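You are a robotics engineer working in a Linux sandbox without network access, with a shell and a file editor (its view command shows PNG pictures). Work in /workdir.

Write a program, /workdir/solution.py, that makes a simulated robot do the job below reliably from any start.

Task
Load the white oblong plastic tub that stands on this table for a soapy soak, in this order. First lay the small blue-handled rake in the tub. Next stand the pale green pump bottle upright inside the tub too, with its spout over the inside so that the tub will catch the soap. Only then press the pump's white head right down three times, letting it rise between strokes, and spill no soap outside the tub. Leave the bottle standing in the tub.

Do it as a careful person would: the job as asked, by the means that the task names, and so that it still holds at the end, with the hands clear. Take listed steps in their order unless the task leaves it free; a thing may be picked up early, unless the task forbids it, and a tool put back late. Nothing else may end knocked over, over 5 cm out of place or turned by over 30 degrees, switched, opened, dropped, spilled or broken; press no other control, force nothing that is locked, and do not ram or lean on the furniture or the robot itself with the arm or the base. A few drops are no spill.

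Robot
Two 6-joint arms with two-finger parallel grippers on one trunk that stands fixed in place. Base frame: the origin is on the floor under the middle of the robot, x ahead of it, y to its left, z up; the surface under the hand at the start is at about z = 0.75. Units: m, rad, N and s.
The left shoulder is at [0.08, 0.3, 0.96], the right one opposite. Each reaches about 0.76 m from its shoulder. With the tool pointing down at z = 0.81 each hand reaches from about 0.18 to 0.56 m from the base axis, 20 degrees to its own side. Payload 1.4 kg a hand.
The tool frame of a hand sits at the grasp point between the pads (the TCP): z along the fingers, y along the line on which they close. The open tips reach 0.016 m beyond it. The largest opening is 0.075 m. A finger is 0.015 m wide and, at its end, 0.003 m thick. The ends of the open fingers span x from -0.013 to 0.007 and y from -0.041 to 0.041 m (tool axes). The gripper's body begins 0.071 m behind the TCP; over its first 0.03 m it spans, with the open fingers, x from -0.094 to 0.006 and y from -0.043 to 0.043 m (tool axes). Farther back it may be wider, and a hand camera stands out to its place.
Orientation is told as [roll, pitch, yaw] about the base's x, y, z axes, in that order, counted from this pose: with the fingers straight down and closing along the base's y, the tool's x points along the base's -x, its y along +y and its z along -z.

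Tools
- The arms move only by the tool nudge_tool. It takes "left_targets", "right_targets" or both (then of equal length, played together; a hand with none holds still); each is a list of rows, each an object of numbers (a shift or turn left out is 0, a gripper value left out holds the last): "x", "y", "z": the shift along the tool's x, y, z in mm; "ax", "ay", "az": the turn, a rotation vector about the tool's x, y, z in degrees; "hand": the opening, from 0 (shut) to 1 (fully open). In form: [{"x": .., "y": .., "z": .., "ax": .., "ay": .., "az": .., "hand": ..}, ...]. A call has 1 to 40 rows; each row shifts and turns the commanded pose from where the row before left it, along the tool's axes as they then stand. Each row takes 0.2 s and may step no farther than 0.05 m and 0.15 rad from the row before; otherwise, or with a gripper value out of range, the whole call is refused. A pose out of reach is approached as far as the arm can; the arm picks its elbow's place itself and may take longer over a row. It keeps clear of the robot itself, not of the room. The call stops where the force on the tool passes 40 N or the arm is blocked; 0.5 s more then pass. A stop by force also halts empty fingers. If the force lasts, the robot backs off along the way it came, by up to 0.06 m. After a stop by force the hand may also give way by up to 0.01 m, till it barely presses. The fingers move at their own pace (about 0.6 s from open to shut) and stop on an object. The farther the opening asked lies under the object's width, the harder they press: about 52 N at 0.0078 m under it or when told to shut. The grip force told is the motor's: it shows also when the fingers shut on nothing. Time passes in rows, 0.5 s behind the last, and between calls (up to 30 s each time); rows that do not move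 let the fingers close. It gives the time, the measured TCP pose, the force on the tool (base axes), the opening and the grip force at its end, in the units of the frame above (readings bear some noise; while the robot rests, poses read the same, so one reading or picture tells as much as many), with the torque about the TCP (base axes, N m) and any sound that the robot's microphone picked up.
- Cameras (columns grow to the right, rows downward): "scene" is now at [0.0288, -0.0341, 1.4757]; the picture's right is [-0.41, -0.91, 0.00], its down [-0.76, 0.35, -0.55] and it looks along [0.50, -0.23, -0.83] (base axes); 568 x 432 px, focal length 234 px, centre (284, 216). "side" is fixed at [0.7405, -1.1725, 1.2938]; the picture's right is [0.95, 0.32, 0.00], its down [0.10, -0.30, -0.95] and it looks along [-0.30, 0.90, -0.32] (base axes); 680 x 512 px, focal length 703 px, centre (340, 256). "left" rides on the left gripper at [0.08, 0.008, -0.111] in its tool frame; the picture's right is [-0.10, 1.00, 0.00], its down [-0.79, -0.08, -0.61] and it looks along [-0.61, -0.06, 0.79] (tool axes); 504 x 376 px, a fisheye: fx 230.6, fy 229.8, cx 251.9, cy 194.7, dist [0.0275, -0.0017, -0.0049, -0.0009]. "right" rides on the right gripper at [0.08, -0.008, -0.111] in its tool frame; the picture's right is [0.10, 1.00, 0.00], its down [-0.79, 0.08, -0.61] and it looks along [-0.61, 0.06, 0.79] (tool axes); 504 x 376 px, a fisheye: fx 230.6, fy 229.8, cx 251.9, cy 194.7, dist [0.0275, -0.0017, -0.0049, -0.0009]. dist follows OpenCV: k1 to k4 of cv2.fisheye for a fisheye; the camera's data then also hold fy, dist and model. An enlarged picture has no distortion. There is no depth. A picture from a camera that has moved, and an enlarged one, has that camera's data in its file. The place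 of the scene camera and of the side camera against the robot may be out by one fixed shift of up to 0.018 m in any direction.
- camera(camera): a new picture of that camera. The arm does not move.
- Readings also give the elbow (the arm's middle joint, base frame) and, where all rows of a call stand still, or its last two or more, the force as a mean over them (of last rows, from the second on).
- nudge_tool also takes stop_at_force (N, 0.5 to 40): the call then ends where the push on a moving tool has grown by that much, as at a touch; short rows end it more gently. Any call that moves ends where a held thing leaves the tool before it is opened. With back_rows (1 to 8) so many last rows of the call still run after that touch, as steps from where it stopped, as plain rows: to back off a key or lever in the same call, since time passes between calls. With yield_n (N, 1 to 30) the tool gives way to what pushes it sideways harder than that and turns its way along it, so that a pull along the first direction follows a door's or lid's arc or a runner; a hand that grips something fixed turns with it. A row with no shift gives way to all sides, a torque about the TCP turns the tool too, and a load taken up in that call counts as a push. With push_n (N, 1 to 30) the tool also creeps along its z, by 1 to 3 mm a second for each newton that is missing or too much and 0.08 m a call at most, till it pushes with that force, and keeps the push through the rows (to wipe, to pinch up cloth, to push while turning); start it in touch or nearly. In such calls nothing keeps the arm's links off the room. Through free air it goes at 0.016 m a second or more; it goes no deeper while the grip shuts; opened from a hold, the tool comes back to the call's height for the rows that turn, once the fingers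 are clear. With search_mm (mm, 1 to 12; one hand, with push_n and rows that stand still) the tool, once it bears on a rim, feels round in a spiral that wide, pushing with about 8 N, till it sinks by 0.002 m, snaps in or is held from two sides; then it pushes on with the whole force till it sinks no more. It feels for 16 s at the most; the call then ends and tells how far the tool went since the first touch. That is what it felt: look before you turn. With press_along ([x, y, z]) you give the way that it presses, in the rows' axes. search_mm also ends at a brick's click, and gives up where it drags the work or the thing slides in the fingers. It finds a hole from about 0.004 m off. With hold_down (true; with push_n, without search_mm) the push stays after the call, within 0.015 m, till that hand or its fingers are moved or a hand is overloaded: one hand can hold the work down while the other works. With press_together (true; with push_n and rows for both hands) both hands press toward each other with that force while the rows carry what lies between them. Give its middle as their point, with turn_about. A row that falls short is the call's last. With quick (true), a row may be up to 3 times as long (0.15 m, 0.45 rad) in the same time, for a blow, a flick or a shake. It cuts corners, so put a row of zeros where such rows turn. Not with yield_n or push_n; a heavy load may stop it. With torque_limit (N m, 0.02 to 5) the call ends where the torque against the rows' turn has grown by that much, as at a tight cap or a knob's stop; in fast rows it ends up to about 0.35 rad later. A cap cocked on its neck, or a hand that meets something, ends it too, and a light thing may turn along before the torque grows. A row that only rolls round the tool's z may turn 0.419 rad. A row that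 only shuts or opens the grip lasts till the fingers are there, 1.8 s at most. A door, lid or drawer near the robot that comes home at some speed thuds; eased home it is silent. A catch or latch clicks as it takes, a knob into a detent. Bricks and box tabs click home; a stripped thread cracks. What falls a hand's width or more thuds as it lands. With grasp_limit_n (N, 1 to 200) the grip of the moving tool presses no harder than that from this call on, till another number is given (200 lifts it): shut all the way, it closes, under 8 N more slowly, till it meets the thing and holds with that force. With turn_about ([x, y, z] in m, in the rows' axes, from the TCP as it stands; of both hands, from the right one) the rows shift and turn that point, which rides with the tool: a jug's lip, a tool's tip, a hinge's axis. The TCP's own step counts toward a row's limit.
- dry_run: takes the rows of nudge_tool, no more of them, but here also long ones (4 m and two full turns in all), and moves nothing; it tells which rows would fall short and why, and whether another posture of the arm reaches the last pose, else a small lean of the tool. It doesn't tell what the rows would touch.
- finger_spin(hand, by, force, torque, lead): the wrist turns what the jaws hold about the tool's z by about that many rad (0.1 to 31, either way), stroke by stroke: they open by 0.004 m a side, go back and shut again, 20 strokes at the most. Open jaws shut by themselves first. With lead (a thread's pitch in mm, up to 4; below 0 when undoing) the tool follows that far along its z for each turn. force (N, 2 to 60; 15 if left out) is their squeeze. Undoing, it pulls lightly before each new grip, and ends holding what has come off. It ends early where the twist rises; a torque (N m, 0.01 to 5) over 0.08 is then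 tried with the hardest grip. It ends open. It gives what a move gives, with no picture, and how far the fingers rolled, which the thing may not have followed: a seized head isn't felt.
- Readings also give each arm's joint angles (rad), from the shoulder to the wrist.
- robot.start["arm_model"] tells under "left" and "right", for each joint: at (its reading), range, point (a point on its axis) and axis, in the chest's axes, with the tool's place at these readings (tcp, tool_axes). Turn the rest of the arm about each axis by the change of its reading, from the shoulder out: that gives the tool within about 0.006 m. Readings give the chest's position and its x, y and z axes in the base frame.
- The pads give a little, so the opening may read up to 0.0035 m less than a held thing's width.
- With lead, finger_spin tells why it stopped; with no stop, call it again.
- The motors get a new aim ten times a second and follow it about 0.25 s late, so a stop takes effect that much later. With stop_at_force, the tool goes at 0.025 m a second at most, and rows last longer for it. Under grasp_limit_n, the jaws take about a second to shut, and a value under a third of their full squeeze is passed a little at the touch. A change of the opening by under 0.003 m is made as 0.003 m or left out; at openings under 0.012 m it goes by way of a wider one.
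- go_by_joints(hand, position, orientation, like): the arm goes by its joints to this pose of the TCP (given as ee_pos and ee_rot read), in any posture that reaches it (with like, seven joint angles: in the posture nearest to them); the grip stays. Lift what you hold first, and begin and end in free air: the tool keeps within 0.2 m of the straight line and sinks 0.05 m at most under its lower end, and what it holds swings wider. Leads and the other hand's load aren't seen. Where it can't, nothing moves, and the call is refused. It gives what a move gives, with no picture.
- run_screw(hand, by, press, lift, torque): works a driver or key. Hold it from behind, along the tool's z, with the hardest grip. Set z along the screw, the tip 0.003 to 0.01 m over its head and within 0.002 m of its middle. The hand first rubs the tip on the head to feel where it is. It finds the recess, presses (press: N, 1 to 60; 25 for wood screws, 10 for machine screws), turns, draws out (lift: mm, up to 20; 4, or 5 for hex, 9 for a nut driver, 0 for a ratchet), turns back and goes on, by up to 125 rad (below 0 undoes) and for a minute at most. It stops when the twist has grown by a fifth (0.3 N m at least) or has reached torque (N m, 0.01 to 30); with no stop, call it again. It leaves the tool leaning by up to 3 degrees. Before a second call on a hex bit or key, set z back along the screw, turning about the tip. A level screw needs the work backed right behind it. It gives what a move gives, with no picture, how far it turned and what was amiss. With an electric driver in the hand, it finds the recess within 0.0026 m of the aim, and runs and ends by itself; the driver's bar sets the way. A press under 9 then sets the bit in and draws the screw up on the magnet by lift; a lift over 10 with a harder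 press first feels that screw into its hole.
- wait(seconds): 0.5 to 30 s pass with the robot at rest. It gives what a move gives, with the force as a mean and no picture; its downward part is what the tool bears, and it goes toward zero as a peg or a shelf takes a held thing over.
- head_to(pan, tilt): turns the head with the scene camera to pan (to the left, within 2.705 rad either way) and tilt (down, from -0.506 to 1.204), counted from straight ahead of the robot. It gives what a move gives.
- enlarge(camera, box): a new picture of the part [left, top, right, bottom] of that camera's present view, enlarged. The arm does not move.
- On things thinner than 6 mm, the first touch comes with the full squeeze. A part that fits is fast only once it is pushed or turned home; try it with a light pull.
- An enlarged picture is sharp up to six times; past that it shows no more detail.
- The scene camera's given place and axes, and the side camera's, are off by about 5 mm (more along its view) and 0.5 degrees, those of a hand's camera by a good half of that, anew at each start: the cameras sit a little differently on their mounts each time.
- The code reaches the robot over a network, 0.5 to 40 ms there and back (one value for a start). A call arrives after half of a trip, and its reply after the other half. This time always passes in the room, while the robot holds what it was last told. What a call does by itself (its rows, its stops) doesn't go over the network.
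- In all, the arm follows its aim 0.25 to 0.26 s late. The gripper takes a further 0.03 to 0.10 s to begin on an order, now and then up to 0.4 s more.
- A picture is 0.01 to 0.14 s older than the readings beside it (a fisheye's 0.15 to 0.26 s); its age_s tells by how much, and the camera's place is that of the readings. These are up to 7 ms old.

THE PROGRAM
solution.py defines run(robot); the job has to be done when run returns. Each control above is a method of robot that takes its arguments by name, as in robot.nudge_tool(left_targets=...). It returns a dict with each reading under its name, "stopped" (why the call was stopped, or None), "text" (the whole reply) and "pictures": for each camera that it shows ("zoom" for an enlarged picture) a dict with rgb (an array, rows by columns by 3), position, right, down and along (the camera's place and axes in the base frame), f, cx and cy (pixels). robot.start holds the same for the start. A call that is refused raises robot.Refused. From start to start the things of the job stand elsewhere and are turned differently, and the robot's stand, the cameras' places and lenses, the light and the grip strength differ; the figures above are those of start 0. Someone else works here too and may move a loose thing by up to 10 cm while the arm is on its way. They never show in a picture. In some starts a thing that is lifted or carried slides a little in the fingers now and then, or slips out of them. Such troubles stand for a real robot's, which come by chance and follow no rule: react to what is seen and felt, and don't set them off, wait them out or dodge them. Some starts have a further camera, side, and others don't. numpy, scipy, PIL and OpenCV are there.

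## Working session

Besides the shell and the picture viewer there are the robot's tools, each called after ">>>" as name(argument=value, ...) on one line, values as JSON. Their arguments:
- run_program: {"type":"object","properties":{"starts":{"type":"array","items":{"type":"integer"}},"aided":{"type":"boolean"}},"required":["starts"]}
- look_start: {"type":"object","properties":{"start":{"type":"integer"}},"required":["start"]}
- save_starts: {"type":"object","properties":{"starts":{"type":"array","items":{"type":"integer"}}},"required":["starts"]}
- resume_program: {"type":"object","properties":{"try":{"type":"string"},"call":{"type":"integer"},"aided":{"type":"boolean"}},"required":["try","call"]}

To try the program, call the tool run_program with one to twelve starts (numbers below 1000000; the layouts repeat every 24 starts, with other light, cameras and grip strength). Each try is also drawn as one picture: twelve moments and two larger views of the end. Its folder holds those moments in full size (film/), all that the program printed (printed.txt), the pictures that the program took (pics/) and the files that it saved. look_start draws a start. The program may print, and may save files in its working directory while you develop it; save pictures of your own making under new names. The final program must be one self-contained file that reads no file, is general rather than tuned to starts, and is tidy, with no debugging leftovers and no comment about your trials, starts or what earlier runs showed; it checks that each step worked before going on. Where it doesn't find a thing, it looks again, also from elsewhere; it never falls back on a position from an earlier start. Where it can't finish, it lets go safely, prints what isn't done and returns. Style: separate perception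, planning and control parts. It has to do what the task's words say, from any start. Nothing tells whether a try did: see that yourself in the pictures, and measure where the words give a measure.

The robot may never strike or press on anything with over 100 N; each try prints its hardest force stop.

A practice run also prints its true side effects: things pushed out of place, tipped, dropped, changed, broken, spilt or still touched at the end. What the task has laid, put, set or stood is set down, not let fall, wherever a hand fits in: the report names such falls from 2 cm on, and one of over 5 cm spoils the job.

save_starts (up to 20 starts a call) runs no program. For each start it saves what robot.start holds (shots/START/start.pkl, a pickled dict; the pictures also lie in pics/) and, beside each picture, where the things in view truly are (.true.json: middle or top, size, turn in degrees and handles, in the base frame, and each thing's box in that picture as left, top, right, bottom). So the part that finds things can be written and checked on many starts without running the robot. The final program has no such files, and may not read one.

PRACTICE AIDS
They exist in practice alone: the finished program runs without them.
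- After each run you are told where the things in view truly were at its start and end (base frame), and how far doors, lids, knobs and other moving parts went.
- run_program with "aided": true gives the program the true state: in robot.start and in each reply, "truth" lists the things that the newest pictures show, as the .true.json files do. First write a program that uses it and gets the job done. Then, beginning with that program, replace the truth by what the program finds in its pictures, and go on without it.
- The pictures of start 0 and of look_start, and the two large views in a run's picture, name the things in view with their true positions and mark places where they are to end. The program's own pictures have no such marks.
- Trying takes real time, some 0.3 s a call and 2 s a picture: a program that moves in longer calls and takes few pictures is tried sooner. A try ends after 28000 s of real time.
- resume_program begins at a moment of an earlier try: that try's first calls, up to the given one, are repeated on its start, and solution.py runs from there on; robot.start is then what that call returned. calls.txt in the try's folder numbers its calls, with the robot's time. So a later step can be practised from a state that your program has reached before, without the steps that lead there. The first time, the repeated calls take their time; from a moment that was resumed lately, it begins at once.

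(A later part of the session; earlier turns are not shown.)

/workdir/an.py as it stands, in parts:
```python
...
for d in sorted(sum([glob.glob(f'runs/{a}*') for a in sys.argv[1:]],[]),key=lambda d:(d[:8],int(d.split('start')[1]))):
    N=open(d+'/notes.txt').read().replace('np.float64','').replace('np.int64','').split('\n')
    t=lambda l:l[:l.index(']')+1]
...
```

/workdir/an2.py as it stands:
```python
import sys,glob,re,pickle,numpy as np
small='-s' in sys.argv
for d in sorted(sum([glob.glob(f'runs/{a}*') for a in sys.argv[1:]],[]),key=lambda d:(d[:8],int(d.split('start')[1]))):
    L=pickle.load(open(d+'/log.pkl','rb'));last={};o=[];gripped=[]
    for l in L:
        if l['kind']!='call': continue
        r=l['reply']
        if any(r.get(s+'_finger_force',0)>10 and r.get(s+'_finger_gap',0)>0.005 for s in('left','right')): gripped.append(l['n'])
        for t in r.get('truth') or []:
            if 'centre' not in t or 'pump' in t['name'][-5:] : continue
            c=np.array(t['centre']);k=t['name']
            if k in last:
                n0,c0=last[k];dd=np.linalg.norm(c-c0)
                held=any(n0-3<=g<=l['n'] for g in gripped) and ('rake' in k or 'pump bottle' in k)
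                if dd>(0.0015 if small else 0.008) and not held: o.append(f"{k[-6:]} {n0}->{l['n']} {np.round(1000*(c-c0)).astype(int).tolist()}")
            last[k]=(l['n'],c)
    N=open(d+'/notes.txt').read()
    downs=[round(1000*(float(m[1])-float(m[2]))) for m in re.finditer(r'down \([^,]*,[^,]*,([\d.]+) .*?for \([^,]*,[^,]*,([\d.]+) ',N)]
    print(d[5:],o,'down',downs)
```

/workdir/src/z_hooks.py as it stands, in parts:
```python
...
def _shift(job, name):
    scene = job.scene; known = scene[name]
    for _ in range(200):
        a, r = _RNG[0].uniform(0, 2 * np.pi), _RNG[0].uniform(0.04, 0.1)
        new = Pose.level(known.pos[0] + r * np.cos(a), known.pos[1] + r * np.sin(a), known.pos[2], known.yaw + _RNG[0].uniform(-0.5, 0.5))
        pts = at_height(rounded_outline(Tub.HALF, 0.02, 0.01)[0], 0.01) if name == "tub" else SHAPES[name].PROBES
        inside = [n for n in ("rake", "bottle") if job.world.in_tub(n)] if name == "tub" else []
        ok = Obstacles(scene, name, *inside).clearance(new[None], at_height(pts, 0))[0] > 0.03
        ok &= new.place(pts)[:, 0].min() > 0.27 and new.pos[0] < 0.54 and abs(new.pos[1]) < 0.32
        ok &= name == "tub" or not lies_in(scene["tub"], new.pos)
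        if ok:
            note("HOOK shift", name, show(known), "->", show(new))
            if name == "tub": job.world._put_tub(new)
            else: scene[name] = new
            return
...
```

>>> run_program(starts=[48,49,50,54,56,59,61,65], aided=true)

```text
start 48: the program ran to its end; ended at 274 s after 215 calls; force stops 0; side effects: none; picture: runs/016_start48/film.png
truly, at the start (base frame, m): brush-cleaning rake middle [0.431, 0.147, 0.757], turned 34.0 degrees; soaking tub top [0.48, -0.223, 0.753], turned -36.0 degrees; refill pump bottle middle [0.492, -0.005, 0.813], turned -69.0 degrees; refill bottle's pump middle [0.482, -0.009, 0.909], slid to -0.0 (shut 0.0, open 0.013); soaking tub middle [0.48, -0.223, 0.787], turned -36.0 degrees; sponge middle [0.65, 0.35, 0.766]; top left table drawer middle [0.506, 0.386, 0.619], slid to 0.0 (shut 0.0, open 0.344); old toothbrush middle [0.66, 0.115, 0.758], turned -10.0 degrees; top right table drawer middle [0.506, -0.494, 0.619], slid to 0.0 (shut 0.0, open 0.344); lilac hairbrush middle [0.706, 0.26, 0.764], turned 3.0 degrees; centre table drawer middle [0.506, -0.055, 0.618], slid to 0.0 (shut 0.0, open 0.344); hair dryer plug middle [0.678, 0.575, 0.791], turned -90.0 degrees; plastic cup middle [0.805, 0.35, 0.8], turned -90.0 degrees; mint hairbrush middle [0.776, -0.398, 0.764], turned 6.0 degrees; flat hair tangle middle [0.817, -0.395, 0.782]
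truly, at the end (base frame, m): brush-cleaning rake middle [0.514, -0.247, 0.761], turned -24.0 degrees; soaking tub top [0.479, -0.227, 0.753], turned -37.0 degrees; refill pump bottle middle [0.431, -0.176, 0.817], turned 17.0 degrees; refill bottle's pump middle [0.434, -0.187, 0.913], slid to -0.0 (shut 0.0, open 0.013); soaking tub middle [0.479, -0.227, 0.787], turned -37.0 degrees; top right table drawer middle [0.506, -0.494, 0.619], slid to 0.0 (shut 0.0, open 0.344); top left table drawer middle [0.506, 0.386, 0.619], slid to 0.0 (shut 0.0, open 0.344); hair dryer plug middle [0.678, 0.575, 0.791], turned -90.0 degrees; sponge middle [0.65, 0.35, 0.766]
truly, parts that move: refill bottle's pump slides from 0 (shut) to 13 (open) mm: -0 at the start, -0 to 13 on the way, -0 at the end; top left table drawer slides from 0 (shut) to 344 (open) mm: 0 at the start, 0 to 0 on the way, 0 at the end; top right table drawer slides from 0 (shut) to 344 (open) mm: 0 at the start, 0 to 0 on the way, 0 at the end; centre table drawer slides from 0 (shut) to 344 (open) mm: 0 at the start, 0 to 0 on the way, 0 at the end; middle left table drawer slides from 0 (shut) to 344 (open) mm: 0 at the start, 0 to 0 on the way, 0 at the end; spray bottle trigger turns from 0 (shut) to 20 (open) degrees: -0 at the start, -0 to -0 on the way, -0 at the end; hair dryer switch slides from 0 (shut) to 24 (open) mm: -0 at the start, -0 to -0 on the way, -0 at the end; middle right table drawer slides from 0 (shut) to 344 (open) mm: 0 at the start, 0 to 0 on the way, 0 at the end
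Looking again: the tub has moved.
Looking again: the tub has moved.
Looking again: the rake has moved.
Looking again: the rake has moved.
Done: rake and bottle are in the tub, and the pump was pressed three times.

start 49: the program ran to its end; ended at 288 s after 230 calls; force stops 0; side effects: none; picture: runs/016_start49/film.png
truly, at the start (base frame, m): brush-cleaning rake middle [0.366, 0.2, 0.757], turned -24.0 degrees; soaking tub top [0.442, -0.165, 0.753], turned -124.0 degrees; refill pump bottle middle [0.489, 0.057, 0.813], turned 173.0 degrees; refill bottle's pump middle [0.49, 0.068, 0.909], slid to -0.0 (shut 0.0, open 0.013); soaking tub middle [0.442, -0.165, 0.787], turned -124.0 degrees; sponge middle [0.6, 0.4, 0.766]; old toothbrush middle [0.61, 0.165, 0.758], turned -10.0 degrees; lilac hairbrush middle [0.656, 0.31, 0.764], turned 3.0 degrees; top left table drawer middle [0.456, 0.436, 0.619], slid to 0.0 (shut 0.0, open 0.344); top right table drawer middle [0.456, -0.444, 0.619], slid to 0.0 (shut 0.0, open 0.344); mint hairbrush middle [0.726, -0.348, 0.764], turned 6.0 degrees; plastic cup middle [0.755, 0.4, 0.8], turned -90.0 degrees; centre table drawer middle [0.456, -0.005, 0.618], slid to 0.0 (shut 0.0, open 0.344); pink hairbrush middle [0.729, -0.468, 0.764], turned -5.0 degrees; hair dryer plug middle [0.628, 0.625, 0.791], turned -90.0 degrees; round hair tangle middle [0.806, -0.338, 0.782]
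truly, at the end (base frame, m): brush-cleaning rake middle [0.47, -0.127, 0.761], turned 56.0 degrees; soaking tub top [0.442, -0.165, 0.753], turned -124.0 degrees; refill pump bottle middle [0.407, -0.222, 0.817], turned 146.0 degrees; refill bottle's pump middle [0.413, -0.213, 0.913], slid to -0.0 (shut 0.0, open 0.013); sponge middle [0.6, 0.4, 0.766]; top right table drawer middle [0.456, -0.444, 0.619], slid to 0.0 (shut 0.0, open 0.344); hair dryer plug middle [0.628, 0.625, 0.791], turned -90.0 degrees; top left table drawer middle [0.456, 0.436, 0.619], slid to 0.0 (shut 0.0, open 0.344); soaking tub middle [0.442, -0.165, 0.787], turned -124.0 degrees
truly, parts that move: refill bottle's pump slides from 0 (shut) to 13 (open) mm: -0 at the start, -0 to 13 on the way, -0 at the end; top left table drawer slides from 0 (shut) to 344 (open) mm: 0 at the start, 0 to 0 on the way, 0 at the end; top right table drawer slides from 0 (shut) to 344 (open) mm: 0 at the start, 0 to 0 on the way, 0 at the end; centre table drawer slides from 0 (shut) to 344 (open) mm: 0 at the start, 0 to 0 on the way, 0 at the end; middle left table drawer slides from 0 (shut) to 344 (open) mm: 0 at the start, 0 to 0 on the way, 0 at the end; hair dryer switch slides from 0 (shut) to 24 (open) mm: -0 at the start, -0 to -0 on the way, -0 at the end; spray bottle trigger turns from 0 (shut) to 20 (open) degrees: -0 at the start, -0 to -0 on the way, -0 at the end; table cupboard door turns from 0 (shut) to 105 (open) degrees: 0 at the start, 0 to 0 on the way, 0 at the end
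Looking again: the rake has moved.
Looking again: the bottle has moved.
Looking again: the tub has moved.
Looking again: the bottle has moved.
Looking again: the bottle has moved.
Done: rake and bottle are in the tub, and the pump was pressed three times.

start 50: the program ran to its end; ended at 283 s after 228 calls; force stops 0; side effects: none; picture: runs/016_start50/film.png
truly, at the start (base frame, m): brush-cleaning rake middle [0.421, 0.188, 0.757], turned -179.0 degrees; soaking tub top [0.466, -0.207, 0.753], turned -116.0 degrees; refill pump bottle middle [0.444, 0.052, 0.813], turned 166.0 degrees; refill bottle's pump middle [0.447, 0.063, 0.909], slid to -0.0 (shut 0.0, open 0.013); soaking tub middle [0.466, -0.207, 0.787], turned -116.0 degrees; sponge middle [0.6, 0.4, 0.766]; old toothbrush middle [0.61, 0.165, 0.758], turned -10.0 degrees; lilac hairbrush middle [0.656, 0.31, 0.764], turned 3.0 degrees; top left table drawer middle [0.456, 0.436, 0.619], slid to 0.0 (shut 0.0, open 0.344); top right table drawer middle [0.456, -0.444, 0.619], slid to 0.0 (shut 0.0, open 0.344); mint hairbrush middle [0.726, -0.348, 0.764], turned 6.0 degrees; plastic cup middle [0.755, 0.4, 0.8], turned -90.0 degrees; flat hair tangle middle [0.767, -0.345, 0.782]; centre table drawer middle [0.456, -0.005, 0.618], slid to 0.0 (shut 0.0, open 0.344); pink hairbrush middle [0.729, -0.468, 0.764], turned -5.0 degrees; hair dryer plug middle [0.628, 0.625, 0.791], turned -90.0 degrees
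truly, at the end (base frame, m): brush-cleaning rake middle [0.489, -0.165, 0.761], turned 63.0 degrees; soaking tub top [0.466, -0.207, 0.753], turned -116.0 degrees; refill pump bottle middle [0.433, -0.273, 0.817], turned 153.0 degrees; refill bottle's pump middle [0.438, -0.263, 0.913], slid to -0.0 (shut 0.0, open 0.013); sponge middle [0.6, 0.4, 0.766]; hair dryer plug middle [0.628, 0.625, 0.791], turned -90.0 degrees; top right table drawer middle [0.456, -0.444, 0.619], slid to 0.0 (shut 0.0, open 0.344); top left table drawer middle [0.456, 0.436, 0.619], slid to 0.0 (shut 0.0, open 0.344); soaking tub middle [0.466, -0.207, 0.787], turned -116.0 degrees
truly, parts that move: refill bottle's pump slides from 0 (shut) to 13 (open) mm: -0 at the start, -0 to 13 on the way, -0 at the end; top left table drawer slides from 0 (shut) to 344 (open) mm: 0 at the start, 0 to 0 on the way, 0 at the end; top right table drawer slides from 0 (shut) to 344 (open) mm: 0 at the start, 0 to 0 on the way, 0 at the end; centre table drawer slides from 0 (shut) to 344 (open) mm: 0 at the start, 0 to 0 on the way, 0 at the end; middle left table drawer slides from 0 (shut) to 344 (open) mm: 0 at the start, 0 to 0 on the way, 0 at the end; table cupboard door turns from 0 (shut) to 105 (open) degrees: 0 at the start, 0 to 0 on the way, 0 at the end
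Looking again: the rake has moved.
Looking again: the bottle has moved.
Looking again: the bottle has moved.
Looking again: the tub has moved.
Looking again: the bottle has moved.
Done: rake and bottle are in the tub, and the pump was pressed three times.

start 54: the program ran to its end; ended at 308 s after 258 calls; force stops 0; side effects: none; picture: runs/016_start54/film.png
truly, at the start (base frame, m): brush-cleaning rake middle [0.469, 0.31, 0.757], turned 68.0 degrees; soaking tub top [0.483, -0.128, 0.753], turned -145.0 degrees; refill pump bottle middle [0.47, 0.155, 0.813], turned -1.0 degrees; refill bottle's pump middle [0.47, 0.144, 0.909], slid to -0.0 (shut 0.0, open 0.013); soaking tub middle [0.483, -0.128, 0.787], turned -145.0 degrees; old toothbrush middle [0.66, 0.215, 0.758], turned -10.0 degrees; top right table drawer middle [0.506, -0.394, 0.619], slid to 0.0 (shut 0.0, open 0.344); sponge middle [0.65, 0.45, 0.766]; top left table drawer middle [0.506, 0.486, 0.619], slid to 0.0 (shut 0.0, open 0.344); lilac hairbrush middle [0.706, 0.36, 0.764], turned 3.0 degrees; centre table drawer middle [0.506, 0.045, 0.618], slid to 0.0 (shut 0.0, open 0.344); mint hairbrush middle [0.776, -0.298, 0.764], turned 6.0 degrees; pink hairbrush middle [0.779, -0.418, 0.764], turned -5.0 degrees; flat hair tangle middle [0.817, -0.295, 0.782]; plastic cup middle [0.805, 0.45, 0.8], turned -90.0 degrees
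truly, at the end (base frame, m): brush-cleaning rake middle [0.508, -0.108, 0.761], turned 47.0 degrees; soaking tub top [0.483, -0.128, 0.753], turned -145.0 degrees; refill pump bottle middle [0.409, -0.166, 0.817], turned 125.0 degrees; refill bottle's pump middle [0.418, -0.16, 0.913], slid to -0.0 (shut 0.0, open 0.013); top left table drawer middle [0.506, 0.486, 0.619], slid to 0.0 (shut 0.0, open 0.344); sponge middle [0.65, 0.45, 0.766]
truly, parts that move: refill bottle's pump slides from 0 (shut) to 13 (open) mm: -0 at the start, -0 to 13 on the way, -0 at the end; top right table drawer slides from 0 (shut) to 344 (open) mm: 0 at the start, 0 to 0 on the way, 0 at the end; top left table drawer slides from 0 (shut) to 344 (open) mm: 0 at the start, 0 to 0 on the way, 0 at the end; centre table drawer slides from 0 (shut) to 344 (open) mm: 0 at the start, 0 to 0 on the way, 0 at the end; middle left table drawer slides from 0 (shut) to 344 (open) mm: 0 at the start, 0 to 0 on the way, 0 at the end; table cupboard door turns from 0 (shut) to 105 (open) degrees: 0 at the start, 0 to 0 on the way, 0 at the end; middle right table drawer slides from 0 (shut) to 344 (open) mm: 0 at the start, 0 to 0 on the way, 0 at the end
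Looking again: the rake has moved.
Looking again: the bottle has moved.
Looking again: the tub has moved.
Looking again: the bottle has moved.
Done: rake and bottle are in the tub, and the pump was pressed three times.

start 56: the program ran to its end; ended at 256 s after 201 calls; force stops 0; side effects: none; picture: runs/016_start56/film.png
truly, at the start (base frame, m): brush-cleaning rake middle [0.376, 0.04, 0.757], turned -173.0 degrees; soaking tub top [0.518, -0.177, 0.753], turned 160.0 degrees; refill pump bottle middle [0.54, 0.05, 0.813], turned -60.0 degrees; refill bottle's pump middle [0.53, 0.045, 0.909], slid to -0.0 (shut 0.0, open 0.013); soaking tub middle [0.518, -0.177, 0.787], turned 160.0 degrees; sponge middle [0.65, 0.4, 0.766]; old toothbrush middle [0.66, 0.165, 0.758], turned -10.0 degrees; top left table drawer middle [0.506, 0.436, 0.619], slid to 0.0 (shut 0.0, open 0.344); top right table drawer middle [0.506, -0.444, 0.619], slid to 0.0 (shut 0.0, open 0.344); lilac hairbrush middle [0.706, 0.31, 0.764], turned 3.0 degrees; centre table drawer middle [0.506, -0.005, 0.618], slid to 0.0 (shut 0.0, open 0.344); mint hairbrush middle [0.776, -0.348, 0.764], turned 6.0 degrees; plastic cup middle [0.805, 0.4, 0.8], turned -90.0 degrees; hair dryer plug middle [0.678, 0.625, 0.791], turned -90.0 degrees; pink hairbrush middle [0.779, -0.468, 0.764], turned -5.0 degrees
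truly, at the end (base frame, m): brush-cleaning rake middle [0.553, -0.184, 0.761], turned 173.0 degrees; refill pump bottle middle [0.45, -0.152, 0.817], turned 82.0 degrees; refill bottle's pump middle [0.461, -0.154, 0.913], slid to -0.0 (shut 0.0, open 0.013); top right table drawer middle [0.506, -0.444, 0.619], slid to 0.0 (shut 0.0, open 0.344); soaking tub middle [0.518, -0.177, 0.787], turned 160.0 degrees; top left table drawer middle [0.506, 0.436, 0.619], slid to 0.0 (shut 0.0, open 0.344)
truly, parts that move: refill bottle's pump slides from 0 (shut) to 13 (open) mm: -0 at the start, -0 to 13 on the way, -0 at the end; top left table drawer slides from 0 (shut) to 344 (open) mm: 0 at the start, 0 to 0 on the way, 0 at the end; top right table drawer slides from 0 (shut) to 344 (open) mm: 0 at the start, 0 to 0 on the way, 0 at the end; centre table drawer slides from 0 (shut) to 344 (open) mm: 0 at the start, 0 to 0 on the way, 0 at the end; table cupboard door turns from 0 (shut) to 105 (open) degrees: 0 at the start, 0 to 0 on the way, 0 at the end; middle right table drawer slides from 0 (shut) to 344 (open) mm: 0 at the start, 0 to 0 on the way, 0 at the end
Looking again: the rake has moved.
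Looking again: the bottle has moved.
Looking again: the bottle has moved.
Done: rake and bottle are in the tub, and the pump was pressed three times.

start 59: the program ran to its end; ended at 308 s after 245 calls; force stops 0; side effects: none; picture: runs/016_start59/film.png
truly, at the start (base frame, m): brush-cleaning rake middle [0.46, 0.273, 0.757], turned -170.0 degrees; soaking tub top [0.511, -0.086, 0.753], turned -158.0 degrees; refill pump bottle middle [0.498, 0.137, 0.813], turned -120.0 degrees; refill bottle's pump middle [0.488, 0.143, 0.909], slid to -0.0 (shut 0.0, open 0.013); soaking tub middle [0.511, -0.086, 0.787], turned -158.0 degrees; old toothbrush middle [0.66, 0.215, 0.758], turned -10.0 degrees; top right table drawer middle [0.506, -0.394, 0.619], slid to 0.0 (shut 0.0, open 0.344); sponge middle [0.65, 0.45, 0.766]; top left table drawer middle [0.506, 0.486, 0.619], slid to 0.0 (shut 0.0, open 0.344); lilac hairbrush middle [0.706, 0.36, 0.764], turned 3.0 degrees; centre table drawer middle [0.506, 0.045, 0.618], slid to 0.0 (shut 0.0, open 0.344); mint hairbrush middle [0.776, -0.298, 0.764], turned 6.0 degrees; flat hair tangle middle [0.817, -0.295, 0.782]; pink hairbrush middle [0.779, -0.418, 0.764], turned -5.0 degrees; plastic cup middle [0.805, 0.45, 0.8], turned -90.0 degrees
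truly, at the end (base frame, m): brush-cleaning rake middle [0.55, -0.074, 0.761], turned 11.0 degrees; refill pump bottle middle [0.445, -0.115, 0.817], turned 112.0 degrees; refill bottle's pump middle [0.456, -0.111, 0.913], slid to -0.0 (shut 0.0, open 0.013); top left table drawer middle [0.506, 0.486, 0.619], slid to 0.0 (shut 0.0, open 0.344); sponge middle [0.65, 0.45, 0.766]; top right table drawer middle [0.506, -0.394, 0.619], slid to 0.0 (shut 0.0, open 0.344)
truly, parts that move: refill bottle's pump slides from 0 (shut) to 13 (open) mm: -0 at the start, -0 to 13 on the way, -0 at the end; top right table drawer slides from 0 (shut) to 344 (open) mm: 0 at the start, 0 to 0 on the way, 0 at the end; top left table drawer slides from 0 (shut) to 344 (open) mm: 0 at the start, 0 to 0 on the way, 0 at the end; centre table drawer slides from 0 (shut) to 344 (open) mm: 0 at the start, 0 to 0 on the way, 0 at the end; middle left table drawer slides from 0 (shut) to 344 (open) mm: 0 at the start, 0 to 0 on the way, 0 at the end; hair dryer switch slides from 0 (shut) to 24 (open) mm: -0 at the start, -0 to -0 on the way, -0 at the end; spray bottle trigger turns from 0 (shut) to 20 (open) degrees: -0 at the start, -0 to -0 on the way, -0 at the end; table cupboard door turns from 0 (shut) to 105 (open) degrees: 0 at the start, 0 to 0 on the way, 0 at the end
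Looking again: the rake has moved.
Looking again: the tub has moved.
Looking again: the bottle has moved.
Done: rake and bottle are in the tub, and the pump was pressed three times.

start 61: the program ran to its end; ended at 202 s after 164 calls; force stops 0; side effects: none; picture: runs/016_start61/film.png
truly, at the start (base frame, m): brush-cleaning rake middle [0.31, 0.135, 0.757], turned 77.0 degrees; soaking tub top [0.397, -0.119, 0.753], turned 134.0 degrees; refill pump bottle middle [0.407, 0.169, 0.813], turned -28.0 degrees; refill bottle's pump middle [0.402, 0.159, 0.909], slid to -0.0 (shut 0.0, open 0.013); old toothbrush middle [0.56, 0.215, 0.758], turned -10.0 degrees; soaking tub middle [0.397, -0.119, 0.787], turned 134.0 degrees; sponge middle [0.55, 0.45, 0.766]; lilac hairbrush middle [0.606, 0.36, 0.764], turned 3.0 degrees; top right table drawer middle [0.406, -0.394, 0.619], slid to 0.0 (shut 0.0, open 0.344); mint hairbrush middle [0.676, -0.298, 0.764], turned 6.0 degrees; top left table drawer middle [0.406, 0.486, 0.619], slid to 0.0 (shut 0.0, open 0.344); flat hair tangle middle [0.717, -0.295, 0.782]; pink hairbrush middle [0.679, -0.418, 0.764], turned -5.0 degrees; plastic cup middle [0.705, 0.45, 0.8], turned -90.0 degrees; long hair tangle middle [0.724, -0.417, 0.782]; centre table drawer middle [0.406, 0.045, 0.618], slid to 0.0 (shut 0.0, open 0.344)
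truly, at the end (base frame, m): brush-cleaning rake middle [0.367, -0.077, 0.761], turned 122.0 degrees; soaking tub top [0.397, -0.119, 0.753], turned 134.0 degrees; refill pump bottle middle [0.448, -0.17, 0.817], turned -123.0 degrees; refill bottle's pump middle [0.439, -0.164, 0.913], slid to -0.0 (shut 0.0, open 0.013); sponge middle [0.55, 0.45, 0.766]; top left table drawer middle [0.406, 0.486, 0.619], slid to 0.0 (shut 0.0, open 0.344); hair dryer plug middle [0.578, 0.675, 0.791], turned -90.0 degrees; top right table drawer middle [0.406, -0.394, 0.619], slid to 0.0 (shut 0.0, open 0.344); lilac hairbrush middle [0.606, 0.36, 0.764], turned 3.0 degrees; old toothbrush middle [0.56, 0.215, 0.758], turned -10.0 degrees
truly, parts that move: refill bottle's pump slides from 0 (shut) to 13 (open) mm: -0 at the start, -0 to 13 on the way, -0 at the end; top right table drawer slides from 0 (shut) to 344 (open) mm: 0 at the start, 0 to 0 on the way, 0 at the end; top left table drawer slides from 0 (shut) to 344 (open) mm: 0 at the start, 0 to 0 on the way, 0 at the end; centre table drawer slides from 0 (shut) to 344 (open) mm: 0 at the start, 0 to 0 on the way, 0 at the end; middle right table drawer slides from 0 (shut) to 344 (open) mm: 0 at the start, 0 to 0 on the way, 0 at the end
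Looking again: the bottle is not where it was.
Looking again: the tub has moved.
Done: rake and bottle are in the tub, and the pump was pressed three times.

start 65: the program ran to its end; ended at 215 s after 174 calls; force stops 0; side effects: none; picture: runs/016_start65/film.png
truly, at the start (base frame, m): brush-cleaning rake middle [0.361, 0.07, 0.757], turned -178.0 degrees; soaking tub top [0.449, -0.283, 0.753], turned -180.0 degrees; refill pump bottle middle [0.484, -0.003, 0.813], turned 152.0 degrees; refill bottle's pump middle [0.489, 0.007, 0.909], slid to -0.0 (shut 0.0, open 0.013); soaking tub middle [0.449, -0.283, 0.787], turned -180.0 degrees; sponge middle [0.6, 0.35, 0.766]; top left table drawer middle [0.456, 0.386, 0.619], slid to 0.0 (shut 0.0, open 0.344); old toothbrush middle [0.61, 0.115, 0.758], turned -10.0 degrees; lilac hairbrush middle [0.656, 0.26, 0.764], turned 3.0 degrees; top right table drawer middle [0.456, -0.494, 0.619], slid to 0.0 (shut 0.0, open 0.344); centre table drawer middle [0.456, -0.055, 0.618], slid to 0.0 (shut 0.0, open 0.344); hair dryer plug middle [0.628, 0.575, 0.791], turned -90.0 degrees; plastic cup middle [0.755, 0.35, 0.8], turned -90.0 degrees; mint hairbrush middle [0.726, -0.398, 0.764], turned 6.0 degrees; flat hair tangle middle [0.767, -0.395, 0.782]; pink hairbrush middle [0.729, -0.518, 0.764], turned -5.0 degrees
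truly, at the end (base frame, m): brush-cleaning rake middle [0.48, -0.276, 0.761], turned -169.0 degrees; soaking tub top [0.449, -0.283, 0.753], turned -180.0 degrees; refill pump bottle middle [0.369, -0.285, 0.817], turned 90.0 degrees; refill bottle's pump middle [0.38, -0.285, 0.913], slid to -0.0 (shut 0.0, open 0.013); soaking tub middle [0.449, -0.283, 0.787], turned -180.0 degrees; hair dryer plug middle [0.628, 0.575, 0.791], turned -90.0 degrees; top right table drawer middle [0.456, -0.494, 0.619], slid to 0.0 (shut 0.0, open 0.344); sponge middle [0.6, 0.35, 0.766]; top left table drawer middle [0.456, 0.386, 0.619], slid to 0.0 (shut 0.0, open 0.344)
truly, parts that move: refill bottle's pump slides from 0 (shut) to 13 (open) mm: -0 at the start, -0 to 13 on the way, -0 at the end; top left table drawer slides from 0 (shut) to 344 (open) mm: 0 at the start, 0 to 0 on the way, 0 at the end; top right table drawer slides from 0 (shut) to 344 (open) mm: 0 at the start, 0 to 0 on the way, 0 at the end; centre table drawer slides from 0 (shut) to 344 (open) mm: 0 at the start, 0 to 0 on the way, 0 at the end; middle right table drawer slides from 0 (shut) to 344 (open) mm: 0 at the start, 0 to 0 on the way, 0 at the end
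Looking again: the tub has moved.
Looking again: the bottle has moved.
Looking again: the bottle has moved.
Done: rake and bottle are in the tub, and the pump was pressed three times.
```

```bash
cd /workdir && for d in runs/016*; do echo $d $(grep -E 'HOOK|UPSET' $d/notes.txt | sed -E 's/^\[([0-9]+) [0-9.]+\]/\1/; s/\(.*//; s/HOOK shift/ ||/; s/UPSET the//; s/ has moved/!/' | tr '\n' ' '); done; python an2.py -s 016; grep -h -B12 'not where it was' runs/016_start61/notes.txt | grep -v truth | sed 's/np.float64//g; s/np.int64//g; s/  */ /g' | cut -c1-170
```

```text
runs/016_start48 13 || tub 30 tub! 108 || tub 111 tub! 157 || tub 160 rake! 170 rake!
runs/016_start49 13 || rake 16 rake! 24 || bottle 39 bottle! 73 || tub 76 tub! 125 || bottle 128 bottle! 178 || tub 181 bottle!
runs/016_start50 13 || rake 16 rake! 24 || bottle 27 bottle! 117 || bottle 120 bottle! 128 || tub 143 tub! 177 || tub 180 bottle!
runs/016_start54 13 || rake 16 rake! 105 || bottle 110 bottle! 118 || tub 123 tub! 206 || tub 209 bottle!
runs/016_start56 13 || rake 16 rake! 24 || bottle 27 bottle! 78 || bottle 81 bottle!
runs/016_start59 13 || rake 16 rake! 24 || tub 41 tub! 117 || bottle 120 bottle!
runs/016_start61 54 || bottle 59 bottle is not where it was 67 || tub 88 tub!
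runs/016_start65 13 || tub 21 tub! 71 || bottle 74 bottle! 123 || tub 126 bottle!
016_start48 ['ng tub 97->98 [-1, -4, 0]'] down [-1, -3, -1]
016_start49 [] down [-4, -5, 0]
016_start50 [] down [-1, -1, 0]
016_start54 [] down [-4, -5, -2, -2]
016_start56 [] down [5, -2, -1]
016_start59 ['ng tub 106->107 [1, -2, 0]'] down [-2, -3, -2, -2]
016_start61 [] down [-7, 1]
016_start65 [] down [2, -1]
[57 71.6] other tub (0.4004,-0.1105,0.7500 y134.4 t0.0) 0.0 0 [0. 0. 0.]
[57 71.6] other bottle (0.4843,0.2001,0.7500 y-102.4 t0.0) 0.25 108 [ 5.1 -12.3 0. ]
[57 71.6] sought bottle None
[57 71.6] other rake (0.3815,-0.0859,0.7540 y123.5 t0.0) 0.0 0 [0. 0. 0.]
[59 73.9] look left True ((254), 288) tool (0.4672,0.2012,0.9553 y-135.1 t169.3)
[59 73.9] error [-0. 10.2 -0.3] [-2.9 -0.3 -0.4]
[59 73.9] other tub (0.4004,-0.1105,0.7500 y134.4 t0.0) 0.0 0 [0. 0. 0.]
[59 73.9] refit bottle (0.4747,0.2110,0.7500 y-126.7 t0.0) 0.05 104 [-4.5 -1.5 0. ]
[59 73.9] sought bottle None
[59 73.9] UPSET the bottle is not where it was
```

```bash
cd /workdir && ls && wc -l src/*.py && cat build.py
```

```text
an.py
an1.pkl
an1.py
an2.py
build.py
dev.py
fits.py
mont.py
nt.sh
pics
runs
shots
solution.py
src
src_old1
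start0
summ.py
surveys.py
t1.py
t10.py
t11.py
t12.py
t13.py
t14.py
t15.py
t16.py
t17.py
t2.py
t3.py
t4.py
t5.py
t6.py
t7.py
t8.py
t9.py
tools.py
v
  396 src/a_geometry.py
  573 src/b_perception.py
   40 src/base0.py
  273 src/c_planning.py
   28 src/cam0.py
  189 src/d_control.py
  427 src/e_job.py
   29 src/exp1.py
   22 src/z_debug.py
   45 src/z_hooks.py
 2022 total
import glob,sys
mode=sys.argv[1] if len(sys.argv)>1 else ''
s=''.join(open(f).read() for f in sorted(glob.glob('/workdir/src/[a-e]_*.py')))
if mode=='final': s=''.join(l for l in s.splitlines(True) if '#DBG' not in l)
else: s+='\n\n'+open('/workdir/src/z_debug.py').read()
H={'shift':['shift rake','shift bottle','shift obstacle','shift tub for rake','shift tub for bottle','shift tub for pump'],'drop':['drop rake','drop bottle'],'droprake':['drop rake']}
if mode in H: s+=f'\nHOOKS={H[mode]!r}\n'+open('/workdir/src/z_hooks.py').read()
compile(s,'solution.py','exec')
open('/workdir/solution.py','w').write(s);print(len(s.splitlines()),'lines')
```

```bash
cd /workdir && cat src/e_job.py
```

```text
# ======================================================================================
# Keeping track of the things
# ======================================================================================

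class World:
    """The map of the table, and the poses of the things that rest on it."""

    def __init__(self, head):
        self.head, self.table, self.scene, self.certainty = head, None, {}, {}

    def in_tub(self, name):
        return name in self.scene and lies_in(self.scene.get("tub"), self.scene[name].pos)

    def _put_tub(self, pose):
        """Notes the tub's pose. What lies in it goes with it."""
        pose = Pose.level(*pose.pos[:2], TABLE_Z, pose.yaw)
        if "tub" in self.scene:
            pose = same_way_round(pose, self.scene["tub"])
            for name in [name for name in ("rake", "bottle") if self.in_tub(name)]:
                self.scene[name] = pose @ self.scene["tub"].inverse() @ self.scene[name]
        self.scene["tub"] = pose

    def sighted(self, name, pose, view):
        """Notes a thing's pose. The way it points is weighed over the views since it last moved."""
        if name == "tub":
            return self._put_tub(pose)
        known, certainty = self.scene.get(name), 0.0
        if known is not None:
            pose = same_way_round(pose, known)
            if known.distance(pose) < 0.02 and known.angle(pose) < 0.3:
                certainty = self.certainty[name]
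        note("    way", name, show(pose), round(certainty, 2), round(way_evidence(name, view, pose, self.scene["tub"]), 2))  #DBG
        certainty += way_evidence(name, view, pose, self.scene["tub"])
        self.scene[name] = pose if certainty >= 0 else half_turned(pose)
        self.certainty[name] = min(abs(certainty), 4.0)

    def _clear(self, view, name):
        """The view without the bottle, which may hide a part of the named thing."""
        if name == "bottle" or "bottle" not in self.scene:
            return view
        return view.without(self.scene["bottle"].place(Bottle.HULL))

    def _find_tub(self):
        """Views of the table and the tub in them, from the first way of facing that shows it."""
        for pan in (0.0, 0.3, -0.3):
            self.head.face(pan)
            whole = self.head.look()
            halves = [self.head.zoom(np.array([0.42, y, TABLE_Z]), 0.26) for y in (0.2, -0.17)]
            tub = find_tub(halves, LEVEL)
            if tub is not None:
                return [whole, *halves], tub.pose
        raise Upset("the tub is not in sight")

    def survey(self, names, remap):
        """Finds the tub and the named things with the head. Returns the names of those missing."""
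        views, tub = self._find_tub()
        close = self.head.zoom(tub.pos + 0.04 * UP, 0.18)
        tub = fit_outline(tub_edges, [close], tub, LEVEL).pose
        if self.table is None:
            self.head.raised = TABLE_Z - tub.pos[2]
            close, *views = [view.seen_from(view.pose.shifted(self.head.raised * UP))
                             for view in (close, *views)]
        tub = fit_outline(tub_edges, [close], Pose.level(*tub.pos[:2], TABLE_Z, tub.yaw)).pose
        self._put_tub(tub)
        if remap:
            self.table = TableMap(views)
        missing = []
        for name in names:
            fit = best_fit([FINDERS[name](self._clear(half, name), tub) for half in views[1:]], 0.5)
            if fit is None:
                missing.append(name)
                keep("missing " + name, views[1], None); keep("missing " + name, views[2], None)  #DBG
                continue
            close = self._clear(self.head.zoom(fit.pose.pos + SHAPES[name].HEIGHT / 2 * UP, 0.13), name)
            keep("survey " + name, close, fit_outline(EDGES[name], [close], fit.pose, tub=tub))  #DBG
            self.sighted(name, fit_outline(EDGES[name], [close], fit.pose, tub=tub).pose, close)
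        note("survey", {k: show(v) for k, v in self.scene.items()}, "missing", missing)  #DBG
        return missing

    def compare(self, view, located, needed):
        """Refits the needed thing in a hand's view, and makes sure that no other one has moved."""
        for name in sorted(self.scene, key=lambda name: name != "tub"):
            known, tub = self.scene[name], self.scene["tub"]
            clear = self._clear(view, name)
            if name == needed == "tub":
                fit = fit_tub([clear], known, NEARLY_RESTING)
            else:
                fit = fit_outline(EDGES[name], [clear], known, tub=tub)
            note("  refit" if name == needed else "    other", name, show(fit.pose), round(fit.share, 2), len(fit.edges.points), (1000 * (fit.pose.pos - known.pos)).round(1))  #DBG
            if name == needed or fit.share < 0.5: keep("refit " + name, clear, fit)  #DBG
            if fit.share >= 0.5:
                if name == needed:
                    self.sighted(name, fit.pose, clear)
                    if located and fit.pose.distance(known) > 0.025:
                        raise Upset(f"the {name} has moved")
                    if self.scene[name].angle(known) > np.pi / 2:
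                        raise Upset(f"the {name} points the other way")
                continue
            if name == needed or located and len(fit.edges.points) > 30:
                found = FINDERS[name](clear, tub)
                note("    sought", name, found and (show(found.pose), round(found.share, 2)))  #DBG
                if found and found.share > 0.6 and found.pose.distance(known) > 0.025:
                    self.sighted(name, found.pose, clear)
                    raise Upset(f"the {name} has moved")
            if name == needed:
                raise Upset(f"the {name} is not where it was")


class Load:
    """A thing in a hand."""

    def __init__(self, limb, handling, thing, back):
        self.limb, self.handling, self.back = limb, handling, back
        self.name, self.shape = handling.name, handling.shape
        self.grasp = self.first_grasp = thing.inverse() @ limb.tool
        self.seen = True

    @property
    def pose(self):
        return self.limb.tool @ self.grasp.inverse()

    @property
    def gone(self):
        return self.limb.gap < 0.004

    @property
    def loose(self):
        return not self.seen or self.grasp.distance(self.first_grasp) > 0.012

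    def refit(self, view, tub):
        fit = fit_held(self.name, view, self.pose, tub)
        self.seen = fit is not None
        note("  held", fit and (show(fit.pose), round(fit.share, 2), len(fit.edges.points), (twist_between(self.pose, fit.pose) * [1000, 1000, 1000, 57, 57, 57]).round(1)), "gap", self.limb.gap)  #DBG
        keep("held", view, fit)  #DBG
        if self.seen:
            self.grasp = fit.pose.inverse() @ self.limb.tool


# ======================================================================================
# The job
# ======================================================================================

class Job:
    ROUNDS = 24
    STROKES = 3

    def __init__(self, robot):
        self.rig = Rig(robot)
        self.limbs = [Limb(self.rig, side) for side in SIDES]
        self.arms = [limb.arm for limb in self.limbs]
        self.world = World(Head(self.rig))
        self.scene = self.world.scene
        self.handlings = {"rake": rake_handling(), "bottle": bottle_handling()}
        self.load = None
        self.set_down = set()
        self.strokes = 0

    # ---- What is done

    def rake_laid(self):
        return "rake" in self.set_down and self.world.in_tub("rake")

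    def bottle_stood(self):
        return ("bottle" in self.set_down and self.world.in_tub("bottle")
                and nozzle_inside(self.scene["tub"].inverse() @ self.scene["bottle"]) > 0.018)

    def steps_left(self):
        done = {"lay the rake in the tub": self.rake_laid(),
                "stand the bottle in the tub": self.bottle_stood(),
                f"press the pump ({self.strokes} of 3 strokes made)": self.strokes == self.STROKES}
        return [step for step in done if not done[step]]

    # ---- Moving and looking

    def loaded(self, limb):
        return self.load is not None and self.load.limb is limb

    def way_to(self, limb, target):
        probes = Hand.probes(limb.gap)
        if self.loaded(limb):
            probes = np.concatenate([probes, at_height(self.load.grasp.local(self.load.shape.PROBES), 0)])
        return route(limb.arm, limb.tool, target, probes, Obstacles(self.scene))

    def follow(self, limb, way):
        limb.follow(way, 0.02 if self.loaded(limb) else limb.BRISK)

    def check_grip(self):
        if self.load is not None and self.load.gone:
            name, self.load.limb.weight, self.load = self.load.name, 0.0, None
            raise Upset(f"the {name} has slipped out of the fingers")

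    def watch(self, limb, needed=None):
        """Looks with the hand's camera at what it carries and at the things that rest."""
        self.check_grip()
        if self.loaded(limb):
            view, located = limb.look(self.world.table, self.load.pose.place(self.load.shape.HULL))
            self.load.refit(view, self.scene["tub"])
            view = view.without(self.load.pose.place(self.load.shape.HULL))
        else:
            view, located = limb.look(self.world.table)
        self.world.compare(view, located, needed)

    def go(self, limb, goal, needed):
        """Leads the hand round the things to goal(), and looks about after each leg of the way."""
        for _ in range(8):
            way = self.way_to(limb, goal())
            if way is None:
                raise Upset(f"the {limb.side} hand finds no way")
            leg = first_leg(way, 0.2 if self.loaded(limb) else np.inf)
            self.follow(limb, leg)
            if len(leg) == len(way):
                return self.watch(limb, needed)
            self.watch(limb)
        raise Upset(f"the {limb.side} hand does not arrive")

    def park(self, limb):
        """Takes the hand out of the head's view. What it holds stays upright and over the table."""
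        for _ in range(3):
            targets = aside(limb.arm, self.load.pose, self.load.grasp) if self.loaded(limb) else [limb.rest]
            for target in targets:
                if limb.tool.distance(target) < 0.04:
                    return
                way = self.way_to(limb, target)
                if way is not None:
                    return self.follow(limb, way)
            limb.straight(limb.tool.shifted(0.04 * UP))
        raise Stuck(f"the {limb.side} hand finds no way back")

    def search(self, name):
        """Looks for a thing from above with the free hands. Tells whether one has found it."""
        for limb in [limb for limb in self.limbs if not self.loaded(limb)]:
            for target in lookouts(limb.arm):
                way = self.way_to(limb, target)
                if way is None:
                    continue
                self.follow(limb, way)
                view, _ = limb.look(self.world.table)
                fit = FINDERS[name](view, self.scene["tub"])
                keep("search " + name, view, fit)  #DBG
                if fit is not None:
                    self.world.sighted(name, fit.pose, view)
                    return True
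            self.park(limb)
        return False

    def survey(self):
        """Clears the view and finds all the things that rest."""
        self.rig.wait(0.5)
        self.check_grip()
        for limb in self.limbs:
            self.park(limb)
        names = [name for name in ("bottle", "rake") if self.load is None or name != self.load.name]
        for name in self.world.survey(names, remap=self.load is None):
            if name == "rake" and self.rake_laid():
                continue  # The tub's wall or the bottle hides it from the head.
            self.scene.pop(name, None)
            if not self.search(name):
                raise Stuck(f"the {name} is nowhere to be seen")
            for limb in self.limbs:
                self.park(limb)

    # ---- Moving things

    def pick(self, limb, handling, grasp, back):
        name = handling.name

        def short_of_grasp(share):
            return self.scene[name] @ grasp.shifted(share * back)

        limb.set_gap(handling.opening)
        self.go(limb, lambda: short_of_grasp(1.0), name)
        limb.straight(short_of_grasp(1.0))
        limb.straight(short_of_grasp(0.4))
        self.watch(limb, name)
        limb.settle(short_of_grasp(0.0), stop_at_force=20)
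        note("at grasp", show(short_of_grasp(0.0).inverse() @ limb.tool))  #DBG
        limb.set_gap(0.0)
        if abs(limb.gap - handling.width) > 0.005:
            limb.set_gap(handling.opening)
            limb.straight(short_of_grasp(1.0))
            raise Upset(f"the fingers have missed the {name}")
        origin = self.scene.pop(name)
        self.set_down.discard(name)
        self.load, limb.weight = Load(limb, handling, origin, back), handling.weight
        limb.straight(limb.tool.shifted((LIFT + 0.005) * UP))
        self.watch(limb)
        if self.load.loose:
            self.lower(origin)
            raise Upset(f"the {name} has slid in the fingers")

    def lower(self, place):
        """Sets the load down on a place that is right under it, lets go and backs off."""
        load, limb = self.load, self.load.limb
        if load.pose.pos[2] - place.pos[2] > 0.06:
            limb.straight(place.shifted(0.045 * UP) @ load.grasp)
            self.watch(limb)
        limb.feel_down(place @ load.grasp)
        note("down", show(load.pose), "for", show(place), limb.force)  #DBG
        if load.seen and load.pose.pos[2] - place.pos[2] > 0.007:
            self.watch(limb)
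            if load.seen and load.pose.pos[2] - place.pos[2] > 0.007:
                limb.straight(limb.tool.shifted(0.03 * UP))
                raise Upset(f"something is under the {load.name}")
        self.check_grip()
        self.scene[load.name] = Pose.level(*load.pose.pos[:2], place.pos[2], load.pose.yaw)
        limb.weight, self.load = 0.0, None
        limb.set_gap(load.handling.release)
        limb.straight(self.scene[load.name] @ load.grasp.shifted(load.back))
        if self.world.in_tub(load.name):
            self.set_down.add(load.name)
        self.watch(limb, load.name)

    def deliver(self, transfer):
        """Carries the load to the best place that it can reach, and sets it down."""
        load, limb = self.load, self.load.limb
        places, lifts = transfer.best_places(limb.arm, load.grasp, load.back)
        for place, lift in zip(places[:20], lifts):
            if self.way_to(limb, place.shifted(lift * UP) @ load.grasp) is not None:
                break
        else:
            return self.put_aside()
        note("place", show(place), lift)  #DBG
        into_tub = lies_in(self.scene["tub"], place.pos)
        local = self.scene["tub"].inverse() @ place

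        def over_place(height):
            return (self.scene["tub"] @ local if into_tub else place).shifted(height * UP)

        self.go(limb, lambda: over_place(lift) @ load.grasp, "tub" if into_tub else None)
        limb.settle(over_place(lift) @ load.grasp, 0.005)
        self.lower(over_place(0.0))

    def put_aside(self):
        """Sets the load down on the table, out of the way."""
        self.park(self.load.limb)
        pose = self.load.pose
        self.lower(Pose([*pose.pos[:2], TABLE_Z], pose.rot))

    def move(self, name):
        """Takes the thing into the tub, or to a place from where that is within reach."""
        handling = self.handlings[name]
        transfer = Transfer(handling, self.scene, self.world.table, self.arms)
        if self.load is None:
            cost, arm, k = transfer.best_grasp(self.scene[name], handling.opening)
            note("plan", name, cost, arm, k, show(handling.grasps[k]))  #DBG
            if not np.isfinite(cost):
                raise Stuck(f"no hand can bring the {name} into the tub")
            self.pick(self.limbs[arm], handling, handling.grasps[k], handling.backs[k])
        self.deliver(transfer)

    # ---- Pumping

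    def pump(self):
        costs = np.array([press_poses(arm, self.scene["bottle"][None])[1][0] for arm in self.arms])
        arm, k = np.unravel_index(costs.argmin(), costs.shape)
        if not np.isfinite(costs.min()):
            self.set_down.discard("bottle")
            raise Upset("the pump is out of reach")
        limb = self.limbs[arm]

        def over_pump(height):
            return press_poses(limb.arm, self.scene["bottle"][None])[0][0, k].shifted(height * UP)

        limb.set_gap(0.0)
        self.go(limb, lambda: over_pump(0.03), "bottle")
        while self.strokes < self.STROKES:
            for _ in range(3):
                limb.settle(over_pump(0.012), 0.003)
                self.watch(limb, "bottle")
                if limb.tool.distance(over_pump(0.012)) < 0.005:
                    break
            if not self.bottle_stood():
                raise Upset("the spout is not over the tub")
            pressed = limb.press(over_pump(0.0), Bottle.STROKE) > Bottle.STROKE / 3
            self.strokes += int(pressed)
            self.rig.picture(limb.side)  #DBG
            limb.straight(over_pump(0.015))
            if not pressed:
                raise Upset("the pump has not made a stroke")
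            self.rig.wait(1.0)
        limb.straight(over_pump(0.035))

    # ---- The whole job

    def work(self):
        for limb in self.limbs:
            limb.straight(limb.tool.shifted(0.09 * UP), limb.BRISK)
        for _ in range(self.ROUNDS):
            try:
                self.survey()
                if self.load is not None:
                    self.move(self.load.name)
                elif not self.rake_laid():
                    self.move("rake")
                elif not self.bottle_stood():
                    self.move("bottle")
                elif self.strokes < self.STROKES:
                    self.pump()
                else:
                    return
            except Upset as upset:
                note("UPSET", upset)  #DBG
                print(f"Looking again: {upset}.")
        raise Stuck("too much has gone amiss")

    def let_go(self):
        """Sets down what a hand still holds, and takes the hands away."""
        with contextlib.suppress(Upset, Stuck):
            if self.load is not None:
                self.put_aside()
        for limb in self.limbs:
            with contextlib.suppress(Upset, Stuck):
                self.park(limb)


def run(robot):
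    job = Job(robot)
    try:
        job.work()
        print("Done: rake and bottle are in the tub, and the pump was pressed three times.")
    except (Upset, Stuck) as reason:
        job.let_go()
        print(f"Stopped: {reason}. Not done: {'; '.join(job.steps_left()) or 'the last check'}.")
    finally:  #DBG
        dump()  #DBG
```

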